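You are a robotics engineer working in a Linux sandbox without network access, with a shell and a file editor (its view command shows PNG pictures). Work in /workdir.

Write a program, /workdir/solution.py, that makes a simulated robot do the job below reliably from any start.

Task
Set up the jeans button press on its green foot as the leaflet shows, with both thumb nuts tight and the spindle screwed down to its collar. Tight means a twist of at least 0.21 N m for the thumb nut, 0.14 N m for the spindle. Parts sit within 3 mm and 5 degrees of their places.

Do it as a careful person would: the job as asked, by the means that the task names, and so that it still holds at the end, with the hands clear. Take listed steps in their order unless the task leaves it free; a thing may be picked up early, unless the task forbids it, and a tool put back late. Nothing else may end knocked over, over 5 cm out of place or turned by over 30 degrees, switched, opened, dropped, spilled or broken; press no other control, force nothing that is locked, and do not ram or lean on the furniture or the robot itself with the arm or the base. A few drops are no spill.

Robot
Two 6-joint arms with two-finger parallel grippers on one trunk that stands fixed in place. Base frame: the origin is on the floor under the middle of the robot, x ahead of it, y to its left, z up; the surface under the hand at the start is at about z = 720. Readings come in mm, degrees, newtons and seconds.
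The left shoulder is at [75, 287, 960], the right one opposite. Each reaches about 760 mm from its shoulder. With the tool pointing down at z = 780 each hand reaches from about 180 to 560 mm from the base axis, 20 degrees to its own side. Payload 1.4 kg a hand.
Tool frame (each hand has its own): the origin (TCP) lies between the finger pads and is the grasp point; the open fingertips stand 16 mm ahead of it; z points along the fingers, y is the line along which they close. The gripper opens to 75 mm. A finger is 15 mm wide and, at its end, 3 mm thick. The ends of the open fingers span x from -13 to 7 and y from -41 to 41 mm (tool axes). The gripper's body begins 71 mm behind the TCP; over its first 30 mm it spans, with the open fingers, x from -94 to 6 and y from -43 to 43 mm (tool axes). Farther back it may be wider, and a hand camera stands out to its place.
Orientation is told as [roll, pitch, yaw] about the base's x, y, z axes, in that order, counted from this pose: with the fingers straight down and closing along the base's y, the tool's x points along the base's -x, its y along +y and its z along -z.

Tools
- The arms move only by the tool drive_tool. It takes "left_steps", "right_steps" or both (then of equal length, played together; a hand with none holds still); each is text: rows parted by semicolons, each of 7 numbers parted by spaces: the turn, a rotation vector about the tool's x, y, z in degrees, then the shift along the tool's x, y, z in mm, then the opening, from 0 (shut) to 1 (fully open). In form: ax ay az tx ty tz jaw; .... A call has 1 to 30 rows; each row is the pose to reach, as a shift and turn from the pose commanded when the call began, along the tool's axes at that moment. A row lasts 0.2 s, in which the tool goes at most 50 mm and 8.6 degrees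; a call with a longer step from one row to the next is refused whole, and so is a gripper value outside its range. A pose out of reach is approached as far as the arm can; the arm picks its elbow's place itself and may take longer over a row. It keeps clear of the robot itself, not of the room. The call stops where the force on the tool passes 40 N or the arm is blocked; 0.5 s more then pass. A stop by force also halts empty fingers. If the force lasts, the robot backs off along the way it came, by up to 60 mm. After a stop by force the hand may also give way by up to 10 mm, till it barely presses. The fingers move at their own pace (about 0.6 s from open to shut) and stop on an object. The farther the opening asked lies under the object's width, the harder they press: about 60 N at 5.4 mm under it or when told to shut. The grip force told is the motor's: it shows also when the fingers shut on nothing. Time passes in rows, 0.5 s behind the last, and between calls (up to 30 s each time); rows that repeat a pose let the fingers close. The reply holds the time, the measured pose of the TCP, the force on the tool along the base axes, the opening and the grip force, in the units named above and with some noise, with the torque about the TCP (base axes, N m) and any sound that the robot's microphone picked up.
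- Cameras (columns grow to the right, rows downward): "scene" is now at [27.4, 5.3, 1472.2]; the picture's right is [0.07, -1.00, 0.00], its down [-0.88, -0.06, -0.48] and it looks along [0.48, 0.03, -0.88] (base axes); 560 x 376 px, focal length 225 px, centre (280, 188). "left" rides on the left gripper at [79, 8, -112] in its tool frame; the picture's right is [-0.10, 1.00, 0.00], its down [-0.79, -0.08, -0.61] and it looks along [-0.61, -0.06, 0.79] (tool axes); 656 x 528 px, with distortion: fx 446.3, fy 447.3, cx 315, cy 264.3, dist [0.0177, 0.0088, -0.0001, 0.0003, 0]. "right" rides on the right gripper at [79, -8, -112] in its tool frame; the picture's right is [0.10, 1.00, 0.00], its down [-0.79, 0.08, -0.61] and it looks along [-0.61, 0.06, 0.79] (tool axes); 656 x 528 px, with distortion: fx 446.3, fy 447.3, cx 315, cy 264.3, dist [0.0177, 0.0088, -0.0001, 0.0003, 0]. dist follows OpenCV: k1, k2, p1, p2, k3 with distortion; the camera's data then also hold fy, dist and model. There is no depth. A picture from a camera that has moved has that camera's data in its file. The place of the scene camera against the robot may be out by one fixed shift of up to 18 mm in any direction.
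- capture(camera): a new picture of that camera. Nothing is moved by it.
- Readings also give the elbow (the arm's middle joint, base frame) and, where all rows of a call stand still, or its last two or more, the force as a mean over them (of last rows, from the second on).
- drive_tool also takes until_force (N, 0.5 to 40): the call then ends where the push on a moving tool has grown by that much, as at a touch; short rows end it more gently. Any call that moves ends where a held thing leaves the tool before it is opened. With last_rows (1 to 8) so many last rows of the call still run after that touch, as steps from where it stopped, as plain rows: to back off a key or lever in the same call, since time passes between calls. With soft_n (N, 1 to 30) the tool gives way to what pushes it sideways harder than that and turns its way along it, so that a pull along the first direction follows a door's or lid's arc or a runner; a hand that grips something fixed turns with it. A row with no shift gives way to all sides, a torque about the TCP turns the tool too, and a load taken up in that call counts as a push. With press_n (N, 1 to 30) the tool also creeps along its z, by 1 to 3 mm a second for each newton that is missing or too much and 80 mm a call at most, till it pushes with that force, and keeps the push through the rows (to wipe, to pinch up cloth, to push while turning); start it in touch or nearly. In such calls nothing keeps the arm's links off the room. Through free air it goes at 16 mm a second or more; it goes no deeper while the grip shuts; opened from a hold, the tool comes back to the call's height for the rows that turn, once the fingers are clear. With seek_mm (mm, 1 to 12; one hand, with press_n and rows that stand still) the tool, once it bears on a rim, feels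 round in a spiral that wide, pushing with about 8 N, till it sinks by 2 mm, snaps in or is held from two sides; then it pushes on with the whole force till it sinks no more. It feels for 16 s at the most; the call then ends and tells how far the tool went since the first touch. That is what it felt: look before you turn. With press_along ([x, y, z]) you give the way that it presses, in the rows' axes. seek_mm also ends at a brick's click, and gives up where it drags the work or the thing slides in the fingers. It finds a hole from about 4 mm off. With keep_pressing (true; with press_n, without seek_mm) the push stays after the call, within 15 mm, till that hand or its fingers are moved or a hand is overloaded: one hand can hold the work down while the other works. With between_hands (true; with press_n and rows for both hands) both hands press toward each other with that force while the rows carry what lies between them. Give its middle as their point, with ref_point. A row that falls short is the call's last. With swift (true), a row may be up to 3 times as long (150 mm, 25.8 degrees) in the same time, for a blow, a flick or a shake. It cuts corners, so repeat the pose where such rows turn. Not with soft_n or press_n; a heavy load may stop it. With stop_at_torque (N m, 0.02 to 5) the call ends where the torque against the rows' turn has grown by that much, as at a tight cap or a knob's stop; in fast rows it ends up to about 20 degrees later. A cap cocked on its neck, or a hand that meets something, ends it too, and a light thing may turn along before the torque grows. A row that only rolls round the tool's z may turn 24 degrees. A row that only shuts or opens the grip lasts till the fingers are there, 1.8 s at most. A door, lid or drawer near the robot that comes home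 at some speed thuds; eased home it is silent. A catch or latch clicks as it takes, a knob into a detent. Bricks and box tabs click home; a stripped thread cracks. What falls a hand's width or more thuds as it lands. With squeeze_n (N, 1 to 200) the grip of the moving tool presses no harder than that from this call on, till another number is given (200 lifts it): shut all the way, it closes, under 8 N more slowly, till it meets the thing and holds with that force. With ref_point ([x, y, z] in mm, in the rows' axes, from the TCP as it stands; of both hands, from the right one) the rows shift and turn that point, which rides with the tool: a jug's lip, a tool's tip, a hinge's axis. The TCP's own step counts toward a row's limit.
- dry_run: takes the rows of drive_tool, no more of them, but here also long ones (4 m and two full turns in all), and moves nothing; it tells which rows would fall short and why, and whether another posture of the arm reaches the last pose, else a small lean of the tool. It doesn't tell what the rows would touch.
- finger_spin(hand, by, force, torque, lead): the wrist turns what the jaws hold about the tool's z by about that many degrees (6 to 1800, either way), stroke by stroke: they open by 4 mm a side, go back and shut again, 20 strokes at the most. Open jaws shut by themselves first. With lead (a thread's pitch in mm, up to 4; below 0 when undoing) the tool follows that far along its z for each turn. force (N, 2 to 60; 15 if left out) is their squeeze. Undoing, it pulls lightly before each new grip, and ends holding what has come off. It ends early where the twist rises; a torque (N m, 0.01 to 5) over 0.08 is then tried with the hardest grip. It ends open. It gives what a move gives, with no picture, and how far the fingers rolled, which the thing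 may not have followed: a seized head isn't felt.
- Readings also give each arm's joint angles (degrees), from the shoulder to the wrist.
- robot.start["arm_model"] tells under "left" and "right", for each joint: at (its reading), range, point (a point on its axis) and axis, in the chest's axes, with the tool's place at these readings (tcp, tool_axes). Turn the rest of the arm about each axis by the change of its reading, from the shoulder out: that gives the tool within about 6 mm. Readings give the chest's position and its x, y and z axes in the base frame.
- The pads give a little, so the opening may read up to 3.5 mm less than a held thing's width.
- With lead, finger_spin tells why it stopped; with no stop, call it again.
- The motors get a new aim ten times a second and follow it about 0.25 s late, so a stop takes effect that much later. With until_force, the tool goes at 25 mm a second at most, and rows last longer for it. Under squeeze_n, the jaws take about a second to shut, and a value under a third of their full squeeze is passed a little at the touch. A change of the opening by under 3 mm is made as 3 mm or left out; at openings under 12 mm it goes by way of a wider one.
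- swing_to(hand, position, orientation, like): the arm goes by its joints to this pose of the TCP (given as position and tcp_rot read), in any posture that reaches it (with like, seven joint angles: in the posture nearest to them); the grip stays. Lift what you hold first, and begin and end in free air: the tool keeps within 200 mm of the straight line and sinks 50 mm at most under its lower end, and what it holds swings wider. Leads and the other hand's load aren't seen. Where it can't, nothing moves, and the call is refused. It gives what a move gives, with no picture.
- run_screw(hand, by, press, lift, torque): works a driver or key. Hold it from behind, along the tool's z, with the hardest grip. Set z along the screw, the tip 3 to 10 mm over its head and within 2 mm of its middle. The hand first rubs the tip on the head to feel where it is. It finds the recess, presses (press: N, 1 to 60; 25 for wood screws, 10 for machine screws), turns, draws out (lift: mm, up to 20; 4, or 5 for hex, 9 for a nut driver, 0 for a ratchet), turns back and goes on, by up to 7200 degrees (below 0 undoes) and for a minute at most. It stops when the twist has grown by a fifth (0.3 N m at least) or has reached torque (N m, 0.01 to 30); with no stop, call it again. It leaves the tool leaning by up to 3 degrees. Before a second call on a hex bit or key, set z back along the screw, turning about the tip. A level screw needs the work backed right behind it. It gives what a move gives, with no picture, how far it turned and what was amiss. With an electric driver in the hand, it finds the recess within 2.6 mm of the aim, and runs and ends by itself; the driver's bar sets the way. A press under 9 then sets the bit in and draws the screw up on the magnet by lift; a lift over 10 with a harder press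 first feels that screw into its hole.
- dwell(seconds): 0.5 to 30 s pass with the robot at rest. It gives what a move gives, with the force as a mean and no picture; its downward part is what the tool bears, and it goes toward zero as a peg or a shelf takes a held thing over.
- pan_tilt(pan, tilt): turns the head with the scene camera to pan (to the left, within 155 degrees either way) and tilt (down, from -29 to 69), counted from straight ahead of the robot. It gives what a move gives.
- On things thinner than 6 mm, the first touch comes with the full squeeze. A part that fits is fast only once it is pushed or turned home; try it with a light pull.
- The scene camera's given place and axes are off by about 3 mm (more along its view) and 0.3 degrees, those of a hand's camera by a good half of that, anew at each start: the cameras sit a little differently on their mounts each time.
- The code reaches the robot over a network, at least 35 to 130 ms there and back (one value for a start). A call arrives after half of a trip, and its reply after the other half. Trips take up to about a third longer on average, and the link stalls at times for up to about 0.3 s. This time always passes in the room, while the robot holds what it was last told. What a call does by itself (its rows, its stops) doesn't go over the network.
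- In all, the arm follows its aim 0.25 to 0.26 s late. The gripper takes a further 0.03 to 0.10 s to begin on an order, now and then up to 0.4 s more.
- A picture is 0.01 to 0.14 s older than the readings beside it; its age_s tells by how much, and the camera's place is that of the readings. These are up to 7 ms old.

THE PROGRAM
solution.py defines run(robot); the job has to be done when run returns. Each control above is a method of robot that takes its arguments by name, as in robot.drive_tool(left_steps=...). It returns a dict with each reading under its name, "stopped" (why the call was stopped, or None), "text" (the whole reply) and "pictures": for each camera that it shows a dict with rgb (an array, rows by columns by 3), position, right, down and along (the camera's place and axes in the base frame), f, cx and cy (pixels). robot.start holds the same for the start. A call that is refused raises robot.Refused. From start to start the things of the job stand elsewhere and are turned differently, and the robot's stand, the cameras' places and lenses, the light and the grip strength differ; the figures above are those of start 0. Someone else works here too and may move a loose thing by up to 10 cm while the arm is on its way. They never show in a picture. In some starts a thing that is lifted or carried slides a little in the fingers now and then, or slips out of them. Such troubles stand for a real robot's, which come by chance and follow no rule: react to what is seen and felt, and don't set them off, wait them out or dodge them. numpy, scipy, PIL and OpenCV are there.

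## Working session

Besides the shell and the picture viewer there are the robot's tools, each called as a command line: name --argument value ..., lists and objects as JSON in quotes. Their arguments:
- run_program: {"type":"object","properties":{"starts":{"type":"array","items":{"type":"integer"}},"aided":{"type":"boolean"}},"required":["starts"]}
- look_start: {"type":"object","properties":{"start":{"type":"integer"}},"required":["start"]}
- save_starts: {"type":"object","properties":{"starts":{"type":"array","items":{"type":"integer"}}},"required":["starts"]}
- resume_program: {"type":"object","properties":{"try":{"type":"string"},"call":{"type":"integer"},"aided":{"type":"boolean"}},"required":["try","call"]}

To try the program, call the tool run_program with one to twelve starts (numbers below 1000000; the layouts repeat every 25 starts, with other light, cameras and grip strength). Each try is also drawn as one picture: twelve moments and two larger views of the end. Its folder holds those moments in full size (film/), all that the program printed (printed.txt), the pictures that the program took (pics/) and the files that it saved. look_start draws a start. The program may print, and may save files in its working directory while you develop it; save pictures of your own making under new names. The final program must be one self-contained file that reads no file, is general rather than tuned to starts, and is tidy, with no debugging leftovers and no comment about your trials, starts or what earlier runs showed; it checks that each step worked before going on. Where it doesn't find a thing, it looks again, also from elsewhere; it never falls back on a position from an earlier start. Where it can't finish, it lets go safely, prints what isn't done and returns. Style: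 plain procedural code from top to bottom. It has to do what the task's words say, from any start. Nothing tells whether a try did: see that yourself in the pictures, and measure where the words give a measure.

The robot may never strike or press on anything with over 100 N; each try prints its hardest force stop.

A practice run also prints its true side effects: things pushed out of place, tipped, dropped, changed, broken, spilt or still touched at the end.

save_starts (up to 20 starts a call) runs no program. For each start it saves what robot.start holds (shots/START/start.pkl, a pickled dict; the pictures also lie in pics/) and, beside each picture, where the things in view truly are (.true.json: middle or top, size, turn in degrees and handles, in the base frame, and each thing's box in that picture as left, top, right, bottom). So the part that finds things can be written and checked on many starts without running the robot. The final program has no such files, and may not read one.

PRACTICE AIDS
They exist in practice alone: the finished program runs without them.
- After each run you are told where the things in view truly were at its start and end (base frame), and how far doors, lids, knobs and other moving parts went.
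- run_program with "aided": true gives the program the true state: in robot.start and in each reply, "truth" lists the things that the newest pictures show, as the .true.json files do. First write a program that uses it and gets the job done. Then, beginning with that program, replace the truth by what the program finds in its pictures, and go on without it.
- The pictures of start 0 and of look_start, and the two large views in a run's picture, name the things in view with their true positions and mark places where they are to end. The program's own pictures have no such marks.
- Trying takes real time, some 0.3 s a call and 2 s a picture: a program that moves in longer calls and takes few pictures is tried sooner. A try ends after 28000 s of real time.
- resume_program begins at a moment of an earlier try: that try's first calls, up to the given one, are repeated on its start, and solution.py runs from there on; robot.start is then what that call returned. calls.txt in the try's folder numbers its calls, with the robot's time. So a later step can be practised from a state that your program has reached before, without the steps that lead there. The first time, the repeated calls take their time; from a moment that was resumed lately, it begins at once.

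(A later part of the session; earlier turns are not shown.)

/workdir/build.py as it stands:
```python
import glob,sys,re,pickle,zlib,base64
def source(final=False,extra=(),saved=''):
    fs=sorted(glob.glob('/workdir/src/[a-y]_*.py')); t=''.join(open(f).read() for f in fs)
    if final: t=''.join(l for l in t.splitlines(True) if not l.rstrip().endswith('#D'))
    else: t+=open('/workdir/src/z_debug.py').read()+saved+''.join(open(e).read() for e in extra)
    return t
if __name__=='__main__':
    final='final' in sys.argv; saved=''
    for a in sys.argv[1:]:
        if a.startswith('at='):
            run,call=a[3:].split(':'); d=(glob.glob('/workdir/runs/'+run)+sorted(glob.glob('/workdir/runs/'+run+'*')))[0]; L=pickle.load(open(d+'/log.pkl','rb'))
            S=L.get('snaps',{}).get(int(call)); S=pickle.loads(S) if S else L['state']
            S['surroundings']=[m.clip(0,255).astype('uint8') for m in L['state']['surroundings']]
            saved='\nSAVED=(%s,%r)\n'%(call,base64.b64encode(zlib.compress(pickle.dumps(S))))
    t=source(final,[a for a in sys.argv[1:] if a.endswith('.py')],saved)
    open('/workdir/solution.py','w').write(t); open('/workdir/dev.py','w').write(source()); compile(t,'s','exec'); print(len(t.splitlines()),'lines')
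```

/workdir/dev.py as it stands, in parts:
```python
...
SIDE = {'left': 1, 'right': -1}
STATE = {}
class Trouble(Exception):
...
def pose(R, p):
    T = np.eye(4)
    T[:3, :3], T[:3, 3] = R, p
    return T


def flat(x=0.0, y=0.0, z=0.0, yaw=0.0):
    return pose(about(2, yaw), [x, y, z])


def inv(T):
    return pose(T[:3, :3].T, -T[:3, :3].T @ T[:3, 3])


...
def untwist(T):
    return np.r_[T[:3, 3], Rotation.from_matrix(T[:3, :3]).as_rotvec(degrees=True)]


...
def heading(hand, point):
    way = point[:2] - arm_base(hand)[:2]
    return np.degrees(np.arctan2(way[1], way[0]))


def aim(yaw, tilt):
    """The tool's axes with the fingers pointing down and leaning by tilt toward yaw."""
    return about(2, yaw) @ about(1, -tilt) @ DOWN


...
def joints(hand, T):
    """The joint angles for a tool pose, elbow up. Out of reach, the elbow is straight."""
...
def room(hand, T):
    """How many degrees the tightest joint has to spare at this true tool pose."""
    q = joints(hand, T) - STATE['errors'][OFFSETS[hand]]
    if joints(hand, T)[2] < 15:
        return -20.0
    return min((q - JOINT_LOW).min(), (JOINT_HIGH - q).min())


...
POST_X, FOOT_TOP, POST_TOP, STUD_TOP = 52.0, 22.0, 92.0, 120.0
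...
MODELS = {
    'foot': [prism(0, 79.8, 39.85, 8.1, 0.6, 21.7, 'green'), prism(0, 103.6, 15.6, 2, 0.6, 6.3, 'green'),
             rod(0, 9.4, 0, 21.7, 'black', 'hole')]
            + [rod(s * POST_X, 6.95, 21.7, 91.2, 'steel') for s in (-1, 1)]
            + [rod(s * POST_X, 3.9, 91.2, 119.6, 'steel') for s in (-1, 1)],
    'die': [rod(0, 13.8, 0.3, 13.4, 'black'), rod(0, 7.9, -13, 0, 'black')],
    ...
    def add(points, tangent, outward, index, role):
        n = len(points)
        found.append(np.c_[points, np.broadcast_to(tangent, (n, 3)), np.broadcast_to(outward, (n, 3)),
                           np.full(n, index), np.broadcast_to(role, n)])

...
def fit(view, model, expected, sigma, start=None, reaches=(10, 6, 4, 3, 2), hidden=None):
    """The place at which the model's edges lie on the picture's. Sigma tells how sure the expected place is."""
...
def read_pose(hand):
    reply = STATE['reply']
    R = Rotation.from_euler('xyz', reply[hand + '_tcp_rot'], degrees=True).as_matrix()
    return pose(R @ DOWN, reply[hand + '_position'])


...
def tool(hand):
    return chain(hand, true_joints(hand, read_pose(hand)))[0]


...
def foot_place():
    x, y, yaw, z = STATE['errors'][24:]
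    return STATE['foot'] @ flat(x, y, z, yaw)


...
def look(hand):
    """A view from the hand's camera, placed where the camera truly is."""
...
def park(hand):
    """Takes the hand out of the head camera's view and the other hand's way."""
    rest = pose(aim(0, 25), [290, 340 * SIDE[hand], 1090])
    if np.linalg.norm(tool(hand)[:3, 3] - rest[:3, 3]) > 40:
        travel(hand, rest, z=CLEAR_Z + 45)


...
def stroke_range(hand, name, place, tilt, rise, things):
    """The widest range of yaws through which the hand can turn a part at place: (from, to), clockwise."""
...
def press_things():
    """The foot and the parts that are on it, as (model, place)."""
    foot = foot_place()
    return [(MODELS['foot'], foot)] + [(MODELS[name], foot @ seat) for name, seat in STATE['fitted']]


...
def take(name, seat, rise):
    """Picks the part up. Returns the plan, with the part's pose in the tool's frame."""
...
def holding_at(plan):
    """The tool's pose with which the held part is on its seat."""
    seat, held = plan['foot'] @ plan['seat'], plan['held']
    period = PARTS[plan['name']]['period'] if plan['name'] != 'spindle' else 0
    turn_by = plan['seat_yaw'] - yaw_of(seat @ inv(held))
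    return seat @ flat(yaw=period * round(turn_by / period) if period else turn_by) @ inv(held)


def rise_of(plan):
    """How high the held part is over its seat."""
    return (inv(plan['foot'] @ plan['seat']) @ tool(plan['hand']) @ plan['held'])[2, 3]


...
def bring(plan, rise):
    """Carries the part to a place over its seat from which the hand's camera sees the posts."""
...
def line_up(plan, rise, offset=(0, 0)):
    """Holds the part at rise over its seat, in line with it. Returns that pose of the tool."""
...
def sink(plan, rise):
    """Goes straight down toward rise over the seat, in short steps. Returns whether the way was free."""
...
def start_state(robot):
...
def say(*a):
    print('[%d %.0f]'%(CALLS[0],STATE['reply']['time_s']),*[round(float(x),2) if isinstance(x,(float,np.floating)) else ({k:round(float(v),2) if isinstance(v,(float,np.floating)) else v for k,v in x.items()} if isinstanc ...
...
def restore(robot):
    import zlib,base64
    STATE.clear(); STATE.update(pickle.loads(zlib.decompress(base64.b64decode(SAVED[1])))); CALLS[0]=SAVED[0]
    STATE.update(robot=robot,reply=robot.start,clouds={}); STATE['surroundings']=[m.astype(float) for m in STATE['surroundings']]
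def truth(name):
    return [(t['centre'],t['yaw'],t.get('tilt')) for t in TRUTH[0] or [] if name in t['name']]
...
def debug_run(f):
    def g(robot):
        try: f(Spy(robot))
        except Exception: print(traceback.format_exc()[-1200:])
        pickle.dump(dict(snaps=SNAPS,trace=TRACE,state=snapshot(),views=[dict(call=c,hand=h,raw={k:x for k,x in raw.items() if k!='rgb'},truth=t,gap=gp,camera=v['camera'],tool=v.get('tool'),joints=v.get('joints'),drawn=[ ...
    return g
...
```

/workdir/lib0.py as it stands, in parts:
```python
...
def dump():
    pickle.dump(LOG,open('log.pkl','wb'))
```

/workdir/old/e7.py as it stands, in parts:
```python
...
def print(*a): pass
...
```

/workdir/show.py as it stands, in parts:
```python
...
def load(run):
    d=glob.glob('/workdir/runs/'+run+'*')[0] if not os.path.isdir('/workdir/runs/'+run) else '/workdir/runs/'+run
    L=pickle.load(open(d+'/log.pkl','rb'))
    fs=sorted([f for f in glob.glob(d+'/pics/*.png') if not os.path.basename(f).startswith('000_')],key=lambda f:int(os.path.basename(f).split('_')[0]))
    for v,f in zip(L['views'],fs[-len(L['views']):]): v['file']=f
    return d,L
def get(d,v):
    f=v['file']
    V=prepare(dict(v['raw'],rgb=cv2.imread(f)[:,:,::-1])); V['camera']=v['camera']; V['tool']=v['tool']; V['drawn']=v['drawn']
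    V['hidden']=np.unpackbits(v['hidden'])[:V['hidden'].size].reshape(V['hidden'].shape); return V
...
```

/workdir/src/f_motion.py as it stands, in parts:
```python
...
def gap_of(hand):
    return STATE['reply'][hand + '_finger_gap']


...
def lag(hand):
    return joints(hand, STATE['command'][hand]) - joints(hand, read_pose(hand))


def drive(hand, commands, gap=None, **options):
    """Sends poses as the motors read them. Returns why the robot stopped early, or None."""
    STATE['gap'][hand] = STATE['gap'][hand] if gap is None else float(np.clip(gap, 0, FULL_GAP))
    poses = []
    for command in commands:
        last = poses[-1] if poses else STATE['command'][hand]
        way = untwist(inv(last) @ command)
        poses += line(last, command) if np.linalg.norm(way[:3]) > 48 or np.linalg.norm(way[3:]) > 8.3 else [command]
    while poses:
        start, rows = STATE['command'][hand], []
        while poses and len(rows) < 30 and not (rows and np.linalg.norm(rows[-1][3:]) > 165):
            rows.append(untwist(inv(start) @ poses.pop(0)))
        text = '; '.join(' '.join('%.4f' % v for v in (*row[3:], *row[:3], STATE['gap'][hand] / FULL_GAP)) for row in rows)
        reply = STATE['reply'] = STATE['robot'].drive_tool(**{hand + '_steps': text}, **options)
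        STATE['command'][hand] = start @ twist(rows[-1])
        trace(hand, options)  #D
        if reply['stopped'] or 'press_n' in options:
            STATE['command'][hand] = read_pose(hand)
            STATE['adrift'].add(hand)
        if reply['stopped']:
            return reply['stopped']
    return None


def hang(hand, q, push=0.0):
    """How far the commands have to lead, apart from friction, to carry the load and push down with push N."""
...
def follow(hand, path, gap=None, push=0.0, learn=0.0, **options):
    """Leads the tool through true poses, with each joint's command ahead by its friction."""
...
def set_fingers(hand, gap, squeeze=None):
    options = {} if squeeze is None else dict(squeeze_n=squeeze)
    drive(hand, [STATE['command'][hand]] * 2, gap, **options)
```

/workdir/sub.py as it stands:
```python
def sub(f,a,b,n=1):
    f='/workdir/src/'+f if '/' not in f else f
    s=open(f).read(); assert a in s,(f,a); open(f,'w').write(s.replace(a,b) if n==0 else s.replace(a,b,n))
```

resume_program --try "022_start0" --call 314 --aided true

```text
start 0: the program ran to its end; ended at 456 s after 32 calls; force stops 0; side effects: press nut0 is still touched; picture: runs/023_start0/film.png
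truly, at the start (base frame, mm): cup die middle [437.0, -98.0, 756.0], turned -97.0 degrees; punch plate middle [431.0, 342.0, 743.0], turned -79.0 degrees; bridge middle [257.0, 10.0, 733.0], turned 108.0 degrees; spring sleeve middle [541.0, 149.0, 738.0], turned 28.0 degrees; spring sleeve middle [396.0, 216.0, 738.0], turned -64.0 degrees; thumb nut middle [375.0, -266.0, 728.0], turned -21.0 degrees; thumb nut middle [299.0, -253.0, 728.0], turned 111.0 degrees; spindle middle [426.0, -183.0, 765.0], turned -97.0 degrees; die block middle [431.0, -143.0, 738.0], turned -97.0 degrees; scrap tray middle [417.0, -425.0, 737.0], turned -90.0 degrees; plate rest middle [431.0, 342.0, 731.0], turned -79.0 degrees
truly, at the end (base frame, mm): punch plate middle [417.0, 50.0, 779.0], turned 90.0 degrees; bridge middle [266.0, 7.0, 733.0], turned 116.0 degrees; spring sleeve middle [417.0, -2.0, 760.0], turned 8.0 degrees; thumb nut middle [417.0, -2.0, 845.0], turned -76.0 degrees; thumb nut middle [299.0, -253.0, 728.0], turned 111.0 degrees; spindle middle [425.0, -183.0, 765.0], turned -96.0 degrees; die block middle [429.0, -143.0, 738.0], turned -96.0 degrees; leaflet middle [752.0, 8.0, 853.0], turned -85.0 degrees; plate rest middle [430.0, 341.0, 731.0], turned -79.0 degrees; scrap tray middle [417.0, -425.0, 737.0], turned -90.0 degrees
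[316 409] survey [('nut', 0.93, array([ 286., -248.])), ('nut', 0.91, array([ 364., -260.])), ('full block', 0.88, array([ 418., -137.])), ('plate on rest', 0.73, array([423., 346.]))]
[316 409] plan nut {'ease': 0.99, 'hand': 'right', 'tilt': 15, 'yaw': 0.0, 'seat_yaw': 151.13}
[319 415]   locate nut 0.92 0.87 104 [ 365.1 -262.8  719.5] [ 0.7 -2.5 -0.5 -0.   0.  -0. ]
[322 419]   locate nut 0.91 0.89 105 [ 363.5 -261.8  720. ] [-1.6  1.   0.5 -0.   0.  -0. ]
[325 424]     down 1 [ 0.1 -0.1  1.3] 0.41
[326 426]   gripped 26.9 27.3 [ 0.6 -0.  -0.2  0.3 -0.3 -0.1]
[329 428]   in hand nut 0.78 61 [-0.2  0.5 -0.9 -0.   0.   0. ] y 0.6
[332 436]   in hand nut 0.81 63 [-0.  -0.   0.  -0.  -0.1 -0. ] y 0.5
[332 436]   press 0.81 151 [ 1.9  1.  -0.5  0.  -0.   0.2]
[335 442]     down 2 [ 0.6 -0.7 -3.5] 0.3
[337 443]   in hand nut 0.83 64 [-0.2 -0.   0.1 -0.1 -0.2  0. ] y 0.5
[337 443]   press 0.85 151 [-0.1 -0.4  0.8 -0.  -0.   0. ]
[337 443]    lined [ 0.4 -0.6 -4. ]
[339 445]   blocked at 7.22 behind 5.22 [ 1.1 -0.9] [6.3, 4.6, 3.8]
[339 445] set rise 7.22 xy [ 1.1 -0.9] lag [ 0.4 -0.5  4.3 -3.9  1.3 -0.7] T 0.02 F 3.8 gap 26.9 26.8 
[339 445] range 151.13 -58.87 151.13
[341 452] turned rise 5.13 xy [-1.5  0. ] lag [ 0.2  0.5  3.4 -2.4  0.9 -1.1] T 0.07 F -0.4 gap 26.7 26.4 
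[343 453] [([417.0, -2.0, 845.0], -76.0, 0), ([299.0, -253.0, 728.0], 111.0, 0)]
[344 455] pulled rise 7.22 xy [-1.1 -0. ] lag [ 0.3 -2.8  2.1 -1.7  0.8 -0.9] T 0.04 F -9.9 gap 26.7 25.9 
[346 456] [([417.0, -2.0, 845.0], -76.0, 0), ([299.0, -253.0, 728.0], 111.0, 0)]
```

```bash
cd /workdir && sed -n '268,292p;312,320p' runs/023_start0/calls.txt | cut -c1-100 | paste -sd'|' ; sed -n '268,292p' runs/022_start0/calls.txt | cut -c1-100| paste -sd'|'; ls runs/023_start0 runs/022_start0
```

```text
268 352.6 s drive_tool|269 353.8 s drive_tool|270 354.9 s dwell|271 355.0 s capture|272 358.9 s drive_tool|273 359.7 s swing_to|274 359.8 s capture|275 364.6 s drive_tool|276 365.8 s dwell|277 365.8 s capture|278 367.8 s drive_tool|279 368.9 s dwell|280 369.0 s capture|281 370.4 s drive_tool|282 372.2 s drive_tool|283 373.4 s drive_tool|284 374.6 s drive_tool|285 375.7 s dwell|286 375.8 s capture|287 377.8 s drive_tool|288 378.9 s dwell|289 379.0 s capture|290 381.3 s drive_tool|291 383.0 s drive_tool|292 385.0 s drive_tool|312 406.5 s drive_tool|313 407.6 s dwell|314 407.8 s capture|315 408.8 s drive_tool|316 408.9 s capture|317 413.6 s drive_tool|318 414.8 s dwell|319 414.9 s capture|320 418.1 s drive_tool
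268 352.6 s drive_tool|269 353.8 s drive_tool|270 354.9 s dwell|271 355.0 s capture|272 358.9 s drive_tool|273 359.7 s swing_to|274 359.8 s capture|275 364.6 s drive_tool|276 365.8 s dwell|277 365.8 s capture|278 367.8 s drive_tool|279 368.9 s dwell|280 369.0 s capture|281 370.4 s drive_tool|282 372.2 s drive_tool|283 373.4 s drive_tool|284 374.6 s drive_tool|285 375.7 s dwell|286 375.8 s capture|287 379.5 s drive_tool|288 380.6 s dwell|289 380.7 s capture|290 383.0 s drive_tool|291 384.6 s drive_tool|292 386.6 s drive_tool
runs/022_start0:
calls.txt
film
film.png
log.pkl
pics
printed.txt
solution.py

runs/023_start0:
calls.txt
film
film.png
log.pkl
pics
printed.txt
solution.py
```

View /workdir/runs/023_start0/film.png

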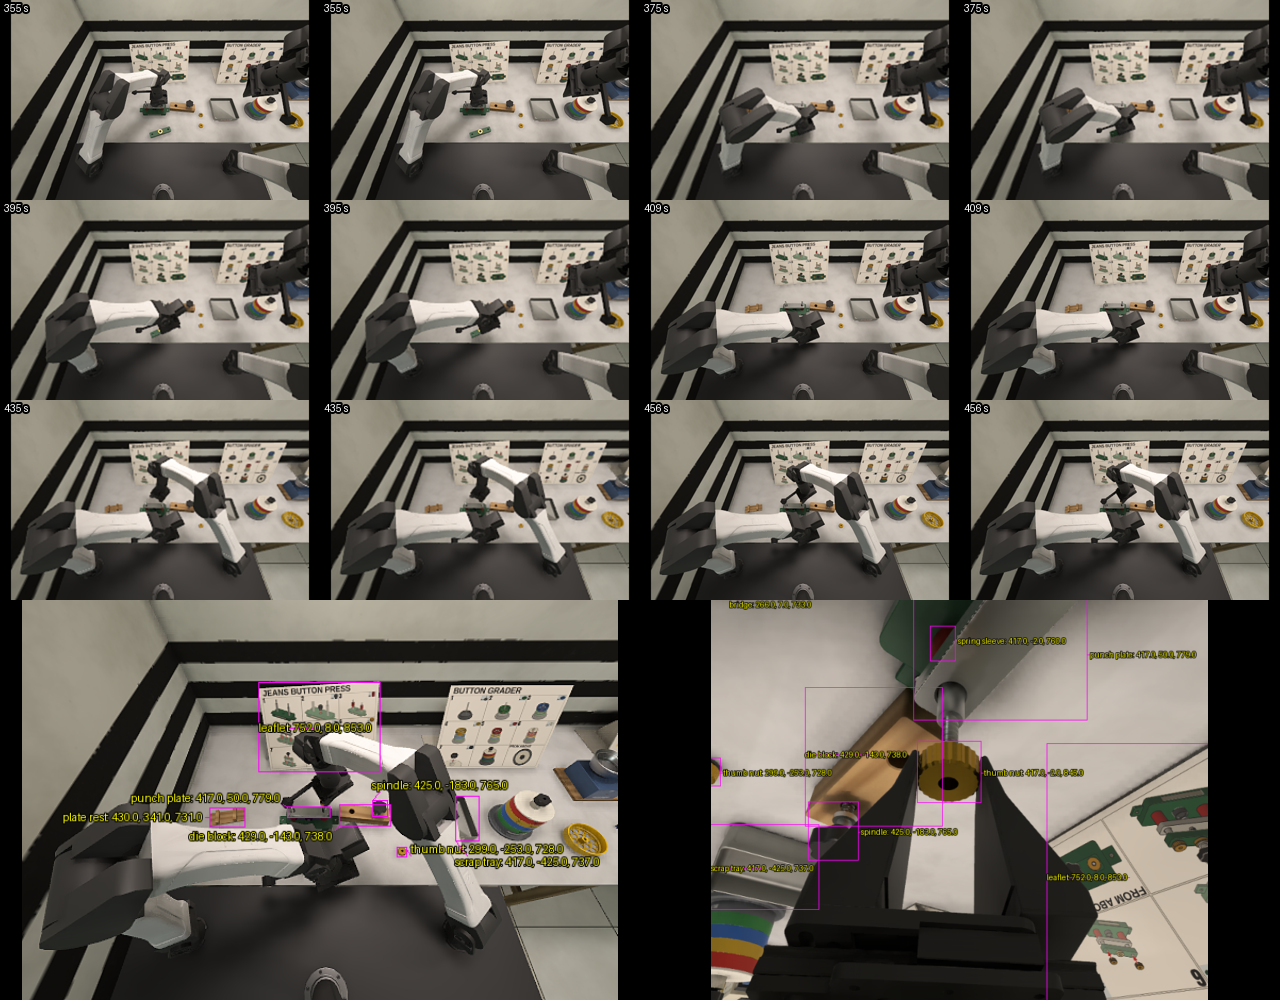

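```bash
cd /workdir && python3 - <<'E'
from show import *
np.set_printoptions(precision=1,suppress=True,linewidth=220)
d,L=load('018')
for t in L['trace']:
    dev=t['cmd'][:3,3]-t['read'][:3,3]
    if t['hand']=='right' and t['call']>55: print(t['call'],'%.1f'%np.linalg.norm(dev),dev,joints(t['hand'],t['cmd'])-joints(t['hand'],t['read']),t['stopped'] or '')
E
cat > x6.py <<'E'
def run(robot):
    print(robot.start['stopped'], robot.start['text'])
E
python3 build.py x6.py
```

```text
58 5.2 [-0.4 -0.6 -5.2] [-0.2  0.4  0.6 -0.7  0.6  1. ] 
61 5.1 [ 0.7  0.7 -5. ] [-0.1  0.6  0.  -0.7  0.5  0.5] 
62 6.8 [-1.9 -0.2 -6.5] [-0.   0.7  0.1 -0.3  0.5  0.6] 
63 6.1 [ 0.1  0.5 -6.1] [-0.1  0.7  0.1 -0.7  0.5  0.3] 
66 4.9 [ 4.   2.2 -1.9] [-0.3  0.6 -0.6 -0.6  0.5  0.3] 
67 4.3 [ 1.3 -0.3 -4.1] [-0.3  0.6 -0.2 -0.3  0.6  0.4] 
68 2.9 [ 0.8  1.3 -2.5] [-0.1  0.7 -0.6  0.1  0.5  0.3] 
71 4.4 [ 0.5  2.6 -3.6] [ 0.   0.5 -0.1 -0.8  0.5 -0. ] 
72 6.2 [-1.6  0.4 -6. ] [ 0.   0.6  0.4 -0.7  0.4  0.1] 
73 6.2 [ 0.1 -1.3 -6. ] [-0.2  0.4  0.6 -1.   0.3  0. ] 
76 7.4 [-0.3 -1.6 -7.2] [-0.2  0.5  0.7 -1.1  0.4  0.1] 
77 7.6 [ 0.4 -1.  -7.5] [-0.3  0.7  0.6 -1.2  0.4  0. ] 
78 11.1 [  0.5  -0.8 -11.1] [-0.2  1.1  0.7 -1.7  0.4  0. ] 
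79 1.6 [ 1.3  1.  -0.1] [-0.1  0.1 -0.  -0.4  0.4  0. ] 
80 3.0 [ 0.6  1.6 -2.5] [-0.   0.5 -0.2 -0.4  0.4 -0.1] 
81 4.6 [ 0.3 -0.1 -4.6] [-0.1  0.7 -0.2 -0.3  0.3 -0.1] 
84 6.2 [-1.   0.1 -6.1] [-0.   0.7  0.1 -0.5  0.3 -0.1] 
85 5.2 [ 0.7 -0.3 -5.2] [-0.3  0.8 -0.3 -0.3  0.5 -0.1] 
86 5.1 [ 0.4  1.3 -4.9] [-0.1  0.8 -0.4 -0.4  0.5 -0. ] 
89 4.9 [ 2.8  1.9 -3.6] [-0.2  0.7 -0.4 -0.8  0.3 -0.1] 
90 3.9 [-0.7  2.2 -3.1] [ 0.1  0.2  0.5 -1.1  0.4 -0.1] 
91 2.5 [0.7 2.3 0.7] [ 0.  -0.1  0.  -0.5  0.3  0. ] 
94 2.7 [ 0.4  2.4 -1.2] [ 0.   0.3 -0.2 -0.4  0.3 -0.1] 
95 4.1 [ 0.1  2.4 -3.3] [ 0.1  0.6 -0.2 -0.5  0.3 -0. ] 
96 4.1 [ 0.3  2.5 -3.3] [ 0.1  0.5 -0.1 -0.7  0.4  0. ] 
97 5.0 [ 0.2  2.  -4.5] [ 0.   0.5  0.2 -1.   0.4 -0. ] 
98 6.7 [-0.5  2.4 -6.3] [ 0.1  0.7  0.3 -1.3  0.4 -0. ] 
99 10.7 [ -0.    1.9 -10.5] [ 0.   1.2  0.3 -1.8  0.4 -0. ] 
100 10.4 [  0.2   1.8 -10.2] [ 0.   1.1  0.4 -1.9  0.4 -0. ] 
101 10.9 [ -0.    2.2 -10.7] [ 0.   1.1  0.5 -2.1  0.4 -0.1] 
102 13.3 [ 2.1  4.4 12.4] [ 0.1 -1.1 -0.6  0.5  0.4 -0.1] 
105 7.1 [-5.6 -4.2 -1.2] [-1.1 -0.5  0.5  0.6 -0.2  0.1] 
1264 lines
```

resume_program --try "023_start0" --call 287

```text
start 0: the program ran to its end; ended at 380 s after 0 calls; force stops 0; side effects: press bridge is still touched; picture: runs/024_start0/film.png
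truly, at the start (base frame, mm): cup die middle [437.0, -98.0, 756.0], turned -97.0 degrees; punch plate middle [431.0, 342.0, 743.0], turned -79.0 degrees; bridge middle [257.0, 10.0, 733.0], turned 108.0 degrees; spring sleeve middle [541.0, 149.0, 738.0], turned 28.0 degrees; spring sleeve middle [396.0, 216.0, 738.0], turned -64.0 degrees; thumb nut middle [375.0, -266.0, 728.0], turned -21.0 degrees; thumb nut middle [299.0, -253.0, 728.0], turned 111.0 degrees; spindle middle [426.0, -183.0, 765.0], turned -97.0 degrees; die block middle [431.0, -143.0, 738.0], turned -97.0 degrees; scrap tray middle [417.0, -425.0, 737.0], turned -90.0 degrees; plate rest middle [431.0, 342.0, 731.0], turned -79.0 degrees
truly, at the end (base frame, mm): punch plate middle [417.0, 50.0, 779.0], turned 90.0 degrees; bridge middle [450.0, 47.0, 869.0], turned 90.0 degrees; spring sleeve middle [417.0, 102.0, 760.0], turned -83.0 degrees; thumb nut middle [375.0, -266.0, 728.0], turned -21.0 degrees; thumb nut middle [299.0, -253.0, 728.0], turned 111.0 degrees; spindle middle [425.0, -183.0, 765.0], turned -96.0 degrees; die block middle [429.0, -143.0, 738.0], turned -96.0 degrees; leaflet middle [752.0, 8.0, 853.0], turned -85.0 degrees; plate rest middle [430.0, 341.0, 731.0], turned -79.0 degrees; scrap tray middle [417.0, -425.0, 737.0], turned -90.0 degrees; clamp nut middle [407.0, -650.0, 869.0], turned -90.0 degrees; grader lid middle [407.0, -650.0, 844.0], turned -90.0 degrees; red sieve middle [407.0, -650.0, 822.0], turned -90.0 degrees; cracked sieve middle [407.0, -650.0, 801.0], turned -90.0 degrees
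None time_s: 379.5
left_position: [451.7, 37.9, 885.1]
left_tcp_rot: [5.0, -17.5, -95.9]
left_wrist_force: [2.2, -1.8, -2.4]
left_torque: [0.09, -0.02, 0.05]
left_finger_gap: 31.8
left_gripper_force: 59.9
left_joint angles: [33.8, 39.7, 0.0, 72.0, 55.5, 77.1, -59.9]
left_elbow: [217.0, 195.1, 1162.9]
right_position: [294.6, -343.2, 1093.9]
right_tcp_rot: [-1.3, -27.2, -1.6]
right_wrist_force: [0.6, 0.1, 0.3]
right_torque: [-0.01, 0.0, 0.05]
right_finger_gap: 32.6
right_gripper_force: 0.1
right_joint angles: [-11.0, -16.8, 0.0, 93.4, 76.3, 87.0, -8.4]
right_elbow: [4.8, -289.0, 1213.0]
left joints allow a turn about the tool's z of: [50.0, -180.0]
chest position: [0.3, 0.0, 960.0]
chest axes: [[1.0, 0.0, -0.0001], [0.0, 1.0, 0.0], [0.0001, 0.0, 1.0]]
head pan, tilt: [0.1, 58.0]
```

```bash
cd /workdir && python3 - <<'E'
from show import *
np.set_printoptions(precision=1,suppress=True,linewidth=220)
d,L=load('023')
for t in L['trace']:
    dev=t['cmd'][:3,3]-t['read'][:3,3]
    S=pickle.loads(L['snaps'][t['call']-1])
    print(t['call'],t['hand'][0],'%.1f'%np.linalg.norm(dev),dev,joints(t['hand'],t['cmd'])-joints(t['hand'],t['read']),S['bias'][t['hand']],joints(t['hand'],t['read']),t['stopped'] or '')
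E
```

```text
315 l 435.6 [118.5 350.3 230.3] [ 80.6 -25.2 -29.1  47.6  -8.2  -8.4] [-0.  -0.1  0.1  0.3 -0.1  0.2] [-70.1   9.  120.8  28.5   1.9  -6.4] 
317 r 13.9 [ -7.6  -0.5 -11.7] [ 0.7 -1.3  3.5 -2.2 -0.8 -1. ] [-0.3 -0.2 -0.2  0.   0.1  0.3] [ 10.  -24.5 142.5  39.7  -4.5 -10.8] 
320 r 20.1 [-11.4  -0.6 -16.5] [-0.1  1.8  2.5 -2.9  0.4 -0.2] [-0.1 -0.3  0.7 -0.5 -0.   0. ] [  6.6  19.  128.4  15.4  -2.8  -7.4] 
323 r 19.6 [-11.9  -1.6 -15.5] [ 0.1  1.6  2.9 -3.6 -0.4 -0.8] [-0.   0.1  1.1 -1.1 -0.  -0.2] [  7.   22.8 129.8  10.7  -3.1  -8.1] 
324 r 18.7 [-11.9  -1.5 -14.4] [ 0.1  1.7  2.6 -3.5 -0.4 -0.8] [-0.1  0.3  1.4 -1.7  0.  -0.2] [  7.   27.2 131.3   4.9  -3.1  -8. ] 
325 r 18.6 [-11.7  -1.8 -14.3] [ 0.   2.   2.  -2.9 -0.3 -0.6] [-0.1  0.7  1.8 -2.7  0.  -0.2] [  7.   27.4 132.2   3.3  -3.2  -8.2] 
326 r 17.2 [-11.   -1.9 -13. ] [-0.   1.8  2.  -2.7 -0.2 -0.5] [-0.1  1.   1.7 -2.5  0.  -0.2] [  7.1  27.6 132.3   3.1  -3.3  -8.3] 
327 r 4.4 [-1.4 -0.2 -4.2] [ 0.1  0.2  1.3 -2.2 -0.4 -0.6] [-0.1  1.   1.7 -2.5  0.  -0.2] [  7.   23.1 131.2   8.3  -3.1  -8.3] 
330 r 19.7 [ -8.8   0.7 -17.6] [ 0.4 -0.8  5.4 -4.   0.9  0.1] [-0.1  1.   1.8 -2.5  0.  -0.2] [ 40.   50.1  55.1  78.3  13.  110.1] 
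333 r 15.4 [ -5.9   2.4 -14.1] [ 0.4 -0.6  4.2 -3.9  0.9 -0.2] [ 0.   0.3  2.7 -2.8  0.1 -0.3] [ 40.5  49.5  59.9  74.8  12.9 110.4] 
334 r 12.1 [-6.9  2.4 -9.6] [ 0.4 -1.3  4.6 -3.9  1.1 -0.9] [ 0.1 -0.7  3.4 -3.3  0.1 -0.3] [ 40.5  49.4  60.2  74.5  12.9 110. ] 
335 r 11.7 [-6.7  2.3 -9.3] [ 0.4 -1.2  4.2 -3.6  1.1 -0.7] [ 0.1 -1.3  3.8 -3.4  0.4 -0.4] [ 40.5  48.6  60.9  74.   13.2 109.7] 
338 r 13.1 [ -7.1   2.8 -10.7] [ 0.4 -1.   4.2 -3.7  1.3 -0.7] [ 0.1 -1.5  3.8 -3.2  0.5 -0.4] [ 40.5  48.6  61.6  73.4  13.  109.7] 
339 r 16.6 [ -7.3   2.7 -14.7] [ 0.4 -0.5  4.3 -3.9  1.3 -0.7] [ 0.1 -1.5  3.8 -3.2  0.5 -0.4] [ 40.5  48.3  62.1  72.8  13.  109.8] 
340 r 21.1 [ -8.2  -3.8 -19.1] [ 0.4  0.8  2.9 -1.7 -0.3 -1.5] [ 0.1 -1.5  3.8 -3.2  0.5 -0.4] [ 41.3  42.5  72.7  54.5 -13.6 -58.2] 
341 r 20.3 [ -8.   -1.2 -18.6] [ 0.2  0.5  3.4 -2.4  0.9 -1.1] [ 0.1 -1.5  3.8 -3.2  0.5 -0.4] [  41.4   47.2   64.5   69.3  -15.7 -101.9] 
344 r 13.6 [-1.7  4.9 12.5] [ 0.3 -2.8  2.1 -1.7  0.8 -0.9] [ 0.1 -1.5  3.8 -3.2  0.5 -0.4] [  41.4   47.1   64.2   69.7  -15.7 -102.1] 
```

```bash
cd /workdir
python3 - <<'E'
from sub import sub
f='src/f_motion.py'
sub(f,"""        if reply['stopped'] or 'press_n' in options:
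            STATE['command'][hand] = read_pose(hand)
            STATE['adrift'].add(hand)
        if reply['stopped']:
            return reply['stopped']
""","""        if reply['stopped']:
            STATE['command'][hand] = read_pose(hand)
            STATE['adrift'] = set(SIDE)
            say('  STOP', reply['stopped'])  #D
            return reply['stopped']
""")
E
cat > x8.py <<'E'
def arc(plan, start, end, rise, step=7.0, pitch=0.0):
    yaws = np.linspace(start, end, int(np.ceil(abs(end - start) / step)) + 1)[1:]
    return [flat(z=rise + pitch * (yaw - start) / 360) @ holding_at(dict(plan, seat_yaw=yaw)) for yaw in yaws]

def rep(plan, tag):
    h=plan['hand']; r=STATE['reply']
    say(tag,'rise',rise_of(plan),'xy',(tool(h)@plan['held'])[:2,3]-(plan['foot']@plan['seat'])[:2,3],'lag',lag(h),'T',r[h+'_torque'][2],'F',r[h+'_wrist_force'][2],'gap',gap_of(h),r[h+'_gripper_force'],r['stopped'] or '')

def seen_rise(plan, rise):
    view=look(plan['hand'])
    seat=plan['foot']@plan['seat']
    f=fit(view,MODELS[plan['name']],flat(z=rise)@seat,[1.5,1.5,3,0.2,0.2,0.01],reaches=(10,8,6,4,3,2))
    say('   seen',(inv(seat)@f['place'])[:3,3],f['share'],[t for t in truth('thumb nut') if t[0][2]>800])
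    return (inv(seat)@f['place'])[2,3]

def run(robot):
    restore(robot); STATE['adrift']=set(SIDE)
    name='nut'; seat=flat(-POST_X,0,POST_TOP+18)
    plan = dict(take(name, foot_place() @ seat, 15), name=name, seat=seat); STATE['plan']=plan
    hand=plan['hand']
    bring(plan, 14)
    line_up(plan, 14)
    sink(plan, 2); rep(plan,'set')
    a,b=stroke_range(hand,name,foot_place()@seat,plan['tilt'],15,press_things())
    a=plan['seat_yaw']; rise=7
    for k in range(10):
        follow(hand, arc(plan,a,b,rise,pitch=2),push=4*(k==0)); rep(plan,'turned')
        set_fingers(hand,40)
        rise=seen_rise(plan,rise-1)
        follow(hand, arc(plan,b,a,rise,step=8),learn=0.5)
        set_fingers(hand,0,12)
run=debug_run(run)
E
python3 build.py x8.py at=022:316
```

```text
1296 lines
```

resume_program --try "022_start0" --call 316 --aided true

```text
start 0: the program ran to its end; ended at 657 s after 118 calls; force stops 0; side effects: press nut0 is still touched; picture: runs/025_start0/film.png
truly, at the start (base frame, mm): cup die middle [437.0, -98.0, 756.0], turned -97.0 degrees; punch plate middle [431.0, 342.0, 743.0], turned -79.0 degrees; bridge middle [257.0, 10.0, 733.0], turned 108.0 degrees; spring sleeve middle [541.0, 149.0, 738.0], turned 28.0 degrees; spring sleeve middle [396.0, 216.0, 738.0], turned -64.0 degrees; thumb nut middle [375.0, -266.0, 728.0], turned -21.0 degrees; thumb nut middle [299.0, -253.0, 728.0], turned 111.0 degrees; spindle middle [426.0, -183.0, 765.0], turned -97.0 degrees; die block middle [431.0, -143.0, 738.0], turned -97.0 degrees; scrap tray middle [417.0, -425.0, 737.0], turned -90.0 degrees; plate rest middle [431.0, 342.0, 731.0], turned -79.0 degrees
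truly, at the end (base frame, mm): cup die middle [417.0, 50.0, 742.0], turned -37.0 degrees; punch plate middle [417.0, 50.0, 779.0], turned 90.0 degrees; bridge middle [266.0, 7.0, 733.0], turned 116.0 degrees; spring sleeve middle [417.0, -2.0, 760.0], turned 8.0 degrees; spring sleeve middle [417.0, 102.0, 760.0], turned -83.0 degrees; thumb nut middle [417.0, -2.0, 838.0], turned -164.0 degrees; thumb nut middle [299.0, -253.0, 728.0], turned 111.0 degrees; spindle middle [425.0, -183.0, 765.0], turned -96.0 degrees; die block middle [429.0, -143.0, 738.0], turned -96.0 degrees; leaflet middle [752.0, 8.0, 853.0], turned -85.0 degrees; plate rest middle [430.0, 341.0, 731.0], turned -79.0 degrees; scrap tray middle [417.0, -425.0, 737.0], turned -90.0 degrees
4  0.1 -0.7 -0.   0.4 -0. ] y 0.3
[342 454]   press 0.84 152 [ 0.8  0.   0.4 -0.  -0.   0.1]
[342 454]    lined [ 1.9 -1.8 -5.5]
[345 459]     down 2 [0.  3.  1.7] 0.64
[347 460]   in hand nut 0.86 69 [ 0.3  0.  -0.3 -0.   0.2 -0. ] y 0.3
[347 460]   press 0.8 138 [-2.2 -1.6 -0.4  0.1  0.  -0.2]
[347 460]    lined [-1.8  5.2  1.7]
[350 465]     down 2 [ 0.1 -0.4 -1. ] 0.31
[352 466]   in hand nut 0.85 69 [ 0.1 -0.  -0.1  0.   0.1 -0. ] y 0.3
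[352 466]   press 0.83 141 [-0.5 -0.1  0.1  0.   0.  -0. ]
[352 466]    lined [-0.2  0.  -1.3]
[354 469]   blocked at 10.47 behind 4.9 [ 1.  -0.1] [1.9, 1.3, 2.7]
[354 469] set rise 10.47 xy [ 1.  -0.1] lag [ 0.9  0.2  5.  -4.9  0.7 -0.7] T -0.04 F 2.7 gap 26.5 26.4 
[356 476] turned rise 6.55 xy [-2.7  2. ] lag [ 0.9  1.9  3.1 -2.6  0.2 -1.2] T 0.07 F 2.8 gap 26.5 25.3 
[359 479]    seen [1.4 1.2 6.5] 0.84 [([417.0, -2.0, 845.0], -74.0, 0)]
[364 495] turned rise 9.13 xy [-1.9  1.7] lag [ 0.9  1.1  2.6 -2.8  0.1 -1.7] T 0.08 F -0.4 gap 26.7 16.1 
[367 498]    seen [1.4 1.2 5.6] 0.81 [([417.0, -2.0, 844.0], 76.0, 0)]
[372 514] turned rise 5.76 xy [-2.1  1.7] lag [ 1.   0.9  2.7 -2.7 -0.  -1.5] T 0.08 F -0.3 gap 26.9 11.6 
[375 517]    seen [1.3 0.9 5.4] 0.83 [([417.0, -2.0, 843.0], -134.0, 0)]
[380 534] turned rise 5.65 xy [-0.1  0.7] lag [ 1.1  0.6  3.4 -3.1  0.1 -1.5] T 0.03 F 1.1 gap 26.9 11.6 
[383 536]    seen [1.5 1.3 3.9] 0.83 [([417.0, -2.0, 843.0], 16.0, 0)]
[388 552] turned rise 2.78 xy [-1.8  1.5] lag [ 0.9  0.5  3.3 -3.1 -0.  -1.4] T 0.11 F -0.1 gap 26.9 12.1 
[391 554]    seen [0.9 0.8 3.6] 0.83 [([417.0, -2.0, 842.0], 166.0, 0)]
[396 570] turned rise 2.72 xy [-1.4  2.3] lag [ 1.   0.8  2.7 -2.4  0.  -1.7] T 0.1 F -0.1 gap 26.9 16.2 
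[399 573]    seen [1.5 1.7 2.8] 0.83 [([417.0, -2.0, 841.0], -44.0, 0)]
[404 589] turned rise 0.97 xy [-2.2  1.6] lag [ 0.9  0.6  2.9 -2.8  0.1 -1.5] T 0.09 F -0.3 gap 26.9 12.0 
[407 592]    seen [1.7 2.1 1.8] 0.8 [([417.0, -2.0, 840.0], 106.0, 0)]
[412 608] turned rise 0.14 xy [-1.1  1.1] lag [ 1.   0.8  2.6 -2.4 -0.  -1.7] T 0.08 F -0.4 gap 26.9 11.7 
[415 610]    seen [1.1 1.7 1.2] 0.83 [([417.0, -2.0, 840.0], -104.0, 0)]
[420 627] turned rise 1.09 xy [-2.5  1.8] lag [ 1.   0.9  3.  -3.  -0.3 -1.5] T 0.09 F -0.5 gap 26.9 16.4 
[423 629]    seen [1.5 1.4 0.5] 0.83 [([417.0, -2.0, 839.0], 46.0, 0)]
[428 645] turned rise -0.82 xy [-2.   1.3] lag [ 1.   0.7  3.  -2.8 -0.1 -1.4] T 0.07 F 0.8 gap 26.9 12.1 
[431 648]    seen [1.1 1.1 0.1] 0.81 [([417.0, -2.0, 838.0], -164.0, 0)]
```

```bash
cd /workdir && sed -n '316,324p' runs/025_start0/calls.txt | cut -c1-100 | paste -sd'|'; head -20 runs/025_start0/printed.txt | cut -c1-200; python3 - <<'E'
from show import *
np.set_printoptions(precision=1,suppress=True,linewidth=220)
d,L=load('025')
for t in L['trace'][:16]:
    dev=t['cmd'][:3,3]-t['read'][:3,3]
    S=pickle.loads(L['snaps'][t['call']-1])
    print(t['call'],t['hand'][0],'%.1f'%np.linalg.norm(dev),dev,joints(t['hand'],t['cmd'])-joints(t['hand'],t['read']),S['bias'][t['hand']],joints(t['hand'],t['read']),t['stopped'] or '',t['text'][60:])
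E
```

```text
316 411.7 s capture|317 412.5 s swing_to|318 416.4 s drive_tool|319 416.5 s capture|320 419.7 s swing_to|321 422.5 s drive_tool|322 423.6 s dwell|323 423.7 s capture|324 427.0 s drive_tool
[319 416] survey [('nut', 0.93, array([ 286., -248.])), ('nut', 0.91, array([ 364., -260.])), ('full block', 0.89, array([ 418., -137.])), ('plate on rest', 0.73, array([418., 348.]))]
[319 416] plan nut {'ease': 0.99, 'hand': 'right', 'tilt': 15, 'yaw': 0.0, 'seat_yaw': 151.13}
[323 424]   locate nut 0.92 0.87 103 [ 365.  -262.6  719.5] [ 0.6 -2.3 -0.5 -0.   0.  -0. ]
[326 428]   locate nut 0.91 0.91 107 [ 363.4 -262.9  720. ] [-1.6 -0.3  0.5  0.   0.  -0. ]
[330 435]     down 2 [-0.8  0.8  0.7] 0.3
[331 436]   gripped 26.9 26.9 [ 0.8  1.3 -0.9 -0.3  0.1  0.1]
[334 439]   in hand nut 0.82 63 [-0.1  1.8 -0.5  0.2  0.  -0. ] y 0.4
[337 447]   in hand nut 0.8 64 [-1.4 -0.2 -1.8  0.  -0.1 -0. ] y 0.2
[337 447]   press 0.83 157 [ 1.8  0.9 -0.2  0.  -0.   0.2]
[340 452]     down 2 [ 2.3 -1.2 -4.5] 0.55
[342 454]   in hand nut 0.92 74 [ 0.4  0.1 -0.7 -0.   0.4 -0. ] y 0.3
[342 454]   press 0.84 152 [ 0.8  0.   0.4 -0.  -0.   0.1]
[342 454]    lined [ 1.9 -1.8 -5.5]
[345 459]     down 2 [0.  3.  1.7] 0.64
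[347 460]   in hand nut 0.86 69 [ 0.3  0.  -0.3 -0.   0.2 -0. ] y 0.3
[347 460]   press 0.8 138 [-2.2 -1.6 -0.4  0.1  0.  -0.2]
[347 460]    lined [-1.8  5.2  1.7]
[350 465]     down 2 [ 0.1 -0.4 -1. ] 0.31
[352 466]   in hand nut 0.85 69 [ 0.1 -0.  -0.1  0.   0.1 -0. ] y 0.3
[352 466]   press 0.83 141 [-0.5 -0.1  0.1  0.   0.  -0. ]
318 l 4.6 [ 2.7 -0.2  3.8] [ 0.2  0.1 -0.7 -0.2 -0.7 -0.3] [ 0.  0. -0.  0. -0.  0.] [ 10.3 -14.6  92.3  75.1  -5.5 -14.7]  .0]
321 r 16.6 [ -7.2   3.6 -14.5] [ 2.1 -0.8  3.9 -3.1 -1.3 -1.8] [-0. -0. -0.  0.  0.  0.] [  8.9 -24.8 142.3  40.5  -4.  -10.3]  ow 11 (row 11: the arm would meet the robot's body; short by 16.0 mm and 0.0 degrees) | right joints allow a turn about the tool's z of: [110.0, 0.0]
324 r 23.8 [-11.7   3.8 -20.3] [ 0.8  2.1  3.3 -4.6  0.2 -0.5] [ 0.6 -0.   0.9 -0.8 -0.3 -0.4] [  6.4  18.8 127.8  16.8  -2.9  -7.6]  0.0]
327 r 23.8 [-11.5   5.4 -20.2] [ 1.   2.7  2.7 -4.6  0.1 -1.5] [ 0.7  0.4  1.5 -1.7 -0.3 -0.6] [  6.6  22.  130.4  11.1  -2.8  -7.6]  0.0]
328 r 22.6 [-11.1   4.8 -19.1] [ 0.9  2.9  2.2 -4.4  0.1 -1.3] [ 0.7  0.8  1.7 -2.4 -0.3 -0.7] [  6.7  26.5 131.9   5.1  -2.8  -7.9]  0.0]
329 r 21.0 [-10.3   4.9 -17.7] [ 1.   2.9  1.7 -3.7  0.1 -1. ] [ 0.7  1.8  1.7 -3.5 -0.3 -0.8] [  6.6  27.4 132.4   3.3  -2.7  -8.2]  0.0]
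330 r 21.3 [-10.3   4.  -18.2] [ 0.8  2.9  1.9 -4.   0.1 -0.9] [ 0.7  1.9  1.4 -3.4 -0.3 -0.8] [  6.7  27.6 131.9   3.8  -2.7  -8.3]  0.0]
331 r 21.1 [-10.1   3.5 -18.2] [ 0.8  2.9  1.9 -4.  -0.  -1. ] [ 0.7  2.   1.4 -3.5 -0.3 -0.8] [  6.8  27.6 132.    3.7  -2.6  -8.2]  0.0]
332 r 7.8 [-1.8  4.8 -5.9] [ 0.8  0.5  1.5 -2.8 -0.1 -1. ] [ 0.7  2.   1.4 -3.5 -0.3 -0.8] [  6.7  23.8 130.5   8.6  -2.5  -8.2]  0.0]
335 r 24.8 [-10.9   6.2 -21.5] [ 1.1 -0.   4.9 -4.4  0.9 -0.5] [ 0.7  1.8  1.6 -3.4 -0.3 -0.8] [ 40.2  50.4  55.1  78.2  12.2 109.9]  
338 r 24.4 [ -9.5   7.6 -21.1] [ 1.2 -0.   4.9 -5.2  0.7 -1.4] [ 0.8  1.1  2.5 -3.5 -0.  -0.8] [ 40.6  49.8  58.6  75.9  12.6 109.5]  
339 r 23.1 [-11.7   8.7 -17.9] [ 1.5 -0.3  4.6 -4.5  0.8 -1.1] [ 1.  -0.1  3.9 -4.4  0.2 -0.9] [ 40.6  48.7  60.4  74.4  12.6 109.2]  
340 r 22.2 [-12.5   9.3 -15.8] [ 1.6 -0.5  4.4 -4.2  0.9 -1. ] [ 1.2 -0.5  4.  -4.2  0.2 -0.9] [ 40.7  48.6  60.5  74.3  12.5 109.1]  
343 r 19.8 [ -8.8   6.2 -16.6] [ 1.  -0.3  4.4 -4.3  0.7 -0.9] [ 1.3 -0.8  4.  -4.   0.2 -0.9] [ 41.3  48.6  59.7  75.3  13.2 109. ]  
344 r 20.4 [ -8.1   4.8 -18. ] [ 0.9 -0.1  4.4 -4.2  0.6 -0.6] [ 1.3 -0.9  4.  -3.9  0.2 -0.9] [ 41.   48.2  59.8  75.3  13.3 109.6]  
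345 r 21.2 [ -8.4   2.8 -19.3] [ 0.7 -0.1  4.6 -4.2  0.6 -0.7] [ 1.2 -0.8  4.  -3.9  0.2 -1. ] [ 41.   48.3  59.5  75.2  13.3 109.7]  
```

```bash
cd /workdir && python3 - <<'E'
from show import *
for r in ('025','023','022','018','017_start1','017_start2','014'):
  d,L=load(r)
  for t in L['trace']:
    x=t.get('text','')
    if 'short' in x or t['stopped']: print(r,t['call'],t['stopped'],x[:330])
E
python3 build.py x6.py
```

```text
025 321 None right hand out of reach, approached as far as the arm can: row 11 (row 11: the arm would meet the robot's body; short by 16.0 mm and 0.0 degrees) | right joints allow a turn about the tool's z of: [110.0, 0.0]
023 315 None left hand out of reach, approached as far as the arm can: row 2 (row 2: the arm would meet the robot's body; short by 6.0 mm and 1.0 degrees) | left joints allow a turn about the tool's z of: [30.0, -130.0]
023 317 None right hand out of reach, approached as far as the arm can: row 11 (row 11: the arm would meet the robot's body; short by 12.0 mm and 0.0 degrees) | right joints allow a turn about the tool's z of: [110.0, 0.0]
017_start1 52 None left hand out of reach, approached as far as the arm can: row 24 (row 24: the arm would meet the robot's body; short by 22.0 mm and 0.0 degrees) | left joints allow a turn about the tool's z of: [0.0, -20.0]
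017_start2 88 None right hand out of reach, approached as far as the arm can: row 16 (row 16: the arm would meet the robot's body; short by 9.0 mm and 0.0 degrees) | right joints allow a turn about the tool's z of: [0.0, -90.0]
014 70 stopped in row 1 (right hand): the force on the tool changed by as much as was asked; the commanded pose now lies on the row's line, as far along as the tool got 
014 145 stopped in row 19 (left hand): the force on the tool changed by as much as was asked; the commanded pose now lies on the row's line, as far along as the tool got 
014 190 stopped in row 7 (left hand): the force on the tool changed by as much as was asked; the commanded pose now lies on the row's line, as far along as the tool got 
014 192 stopped in row 1 (left hand): the force on the tool changed by as much as was asked; the commanded pose now lies on the row's line, as far along as the tool got 
014 194 stopped in row 2 (left hand): the force on the tool changed by as much as was asked; the commanded pose now lies on the row's line, as far along as the tool got 
014 230 stopped in row 2 (left hand): the force on the tool changed by as much as was asked; the commanded pose now lies on the row's line, as far along as the tool got 
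014 232 stopped in row 5 (left hand): the force on the tool changed by as much as was asked; the commanded pose now lies on the row's line, as far along as the tool got 
014 233 stopped in row 1 (left hand): the force on the tool changed by as much as was asked; the commanded pose now lies on the row's line, as far along as the tool got 
1264 lines
```

resume_program --try "022_start0" --call 287

```text
start 0: the program ran to its end; ended at 380 s after 0 calls; force stops 0; side effects: press bridge is still touched; picture: runs/026_start0/film.png
truly, at the start (base frame, mm): cup die middle [437.0, -98.0, 756.0], turned -97.0 degrees; punch plate middle [431.0, 342.0, 743.0], turned -79.0 degrees; bridge middle [257.0, 10.0, 733.0], turned 108.0 degrees; spring sleeve middle [541.0, 149.0, 738.0], turned 28.0 degrees; spring sleeve middle [396.0, 216.0, 738.0], turned -64.0 degrees; thumb nut middle [375.0, -266.0, 728.0], turned -21.0 degrees; thumb nut middle [299.0, -253.0, 728.0], turned 111.0 degrees; spindle middle [426.0, -183.0, 765.0], turned -97.0 degrees; die block middle [431.0, -143.0, 738.0], turned -97.0 degrees; scrap tray middle [417.0, -425.0, 737.0], turned -90.0 degrees; plate rest middle [431.0, 342.0, 731.0], turned -79.0 degrees
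truly, at the end (base frame, mm): punch plate middle [417.0, 50.0, 779.0], turned 90.0 degrees; bridge middle [450.0, 47.0, 874.0], turned 90.0 degrees; spring sleeve middle [417.0, -2.0, 760.0], turned 8.0 degrees; thumb nut middle [375.0, -266.0, 728.0], turned -21.0 degrees; thumb nut middle [299.0, -253.0, 728.0], turned 111.0 degrees; spindle middle [425.0, -183.0, 765.0], turned -96.0 degrees; die block middle [429.0, -143.0, 738.0], turned -96.0 degrees; leaflet middle [752.0, 8.0, 853.0], turned -85.0 degrees; plate rest middle [430.0, 341.0, 731.0], turned -79.0 degrees; scrap tray middle [417.0, -425.0, 737.0], turned -90.0 degrees; clamp nut middle [407.0, -650.0, 869.0], turned -90.0 degrees; grader lid middle [407.0, -650.0, 844.0], turned -90.0 degrees; red sieve middle [407.0, -650.0, 822.0], turned -90.0 degrees; cracked sieve middle [407.0, -650.0, 801.0], turned -90.0 degrees
None time_s: 379.5
left_position: [451.8, 38.0, 885.3]
left_tcp_rot: [5.0, -17.5, -95.9]
left_wrist_force: [1.3, -1.2, -2.4]
left_torque: [0.08, -0.02, 0.05]
left_finger_gap: 32.0
left_gripper_force: 59.9
left_joint angles: [33.8, 39.6, 0.0, 72.1, 55.4, 77.0, -59.9]
left_elbow: [216.0, 195.1, 1162.9]
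right_position: [294.6, -343.2, 1093.9]
right_tcp_rot: [-1.3, -27.2, -1.6]
right_wrist_force: [0.7, 0.1, 0.3]
right_torque: [-0.01, 0.0, 0.05]
right_finger_gap: 32.6
right_gripper_force: 0.1
right_joint angles: [-11.0, -16.8, 0.0, 93.4, 76.3, 87.0, -8.4]
right_elbow: [4.8, -289.0, 1213.0]
left joints allow a turn about the tool's z of: [50.0, -180.0]
chest position: [0.3, 0.0, 960.0]
chest axes: [[1.0, 0.0, -0.0001], [0.0, 1.0, 0.0], [0.0001, 0.0, 1.0]]
head pan, tilt: [0.1, 58.0]
```

```bash
cd /workdir
cat > x6.py <<'E'
import re
def run(robot):
    start_state(robot); h='left'
    park('right'); park('left')
    start=STATE['command'][h]; rng=np.random.default_rng(0); out=[]
    for k in range(700):
        y=rng.uniform(-150,480); z=rng.uniform(735,960); p=np.array([360,y,z])
        yaw=heading(h,np.array([230,y,0]))+rng.uniform(-105,105); tilt=rng.choice([0,5,15,25,35])
        Ts=[pose(aim(yaw,tilt),[360-9*i,y,z]) for i in range(29)]
        if room(h,Ts[0])<3: continue
        rows=[untwist(inv(start)@T) for T in Ts]
        text='; '.join(' '.join('%.3f'%v for v in (*r[3:],*r[:3],0.6)) for r in rows)
        try: r=robot.dry_run(left_steps=text)
        except robot.Refused as e:
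            print('refused',e); continue
        out.append((Ts,r['text']))
        if len(out)<4: print(r['text'][:700], list(r))
    pickle.dump(out,open('dry.pkl','wb'))
E
python3 build.py x6.py
```

```text
1280 lines
```

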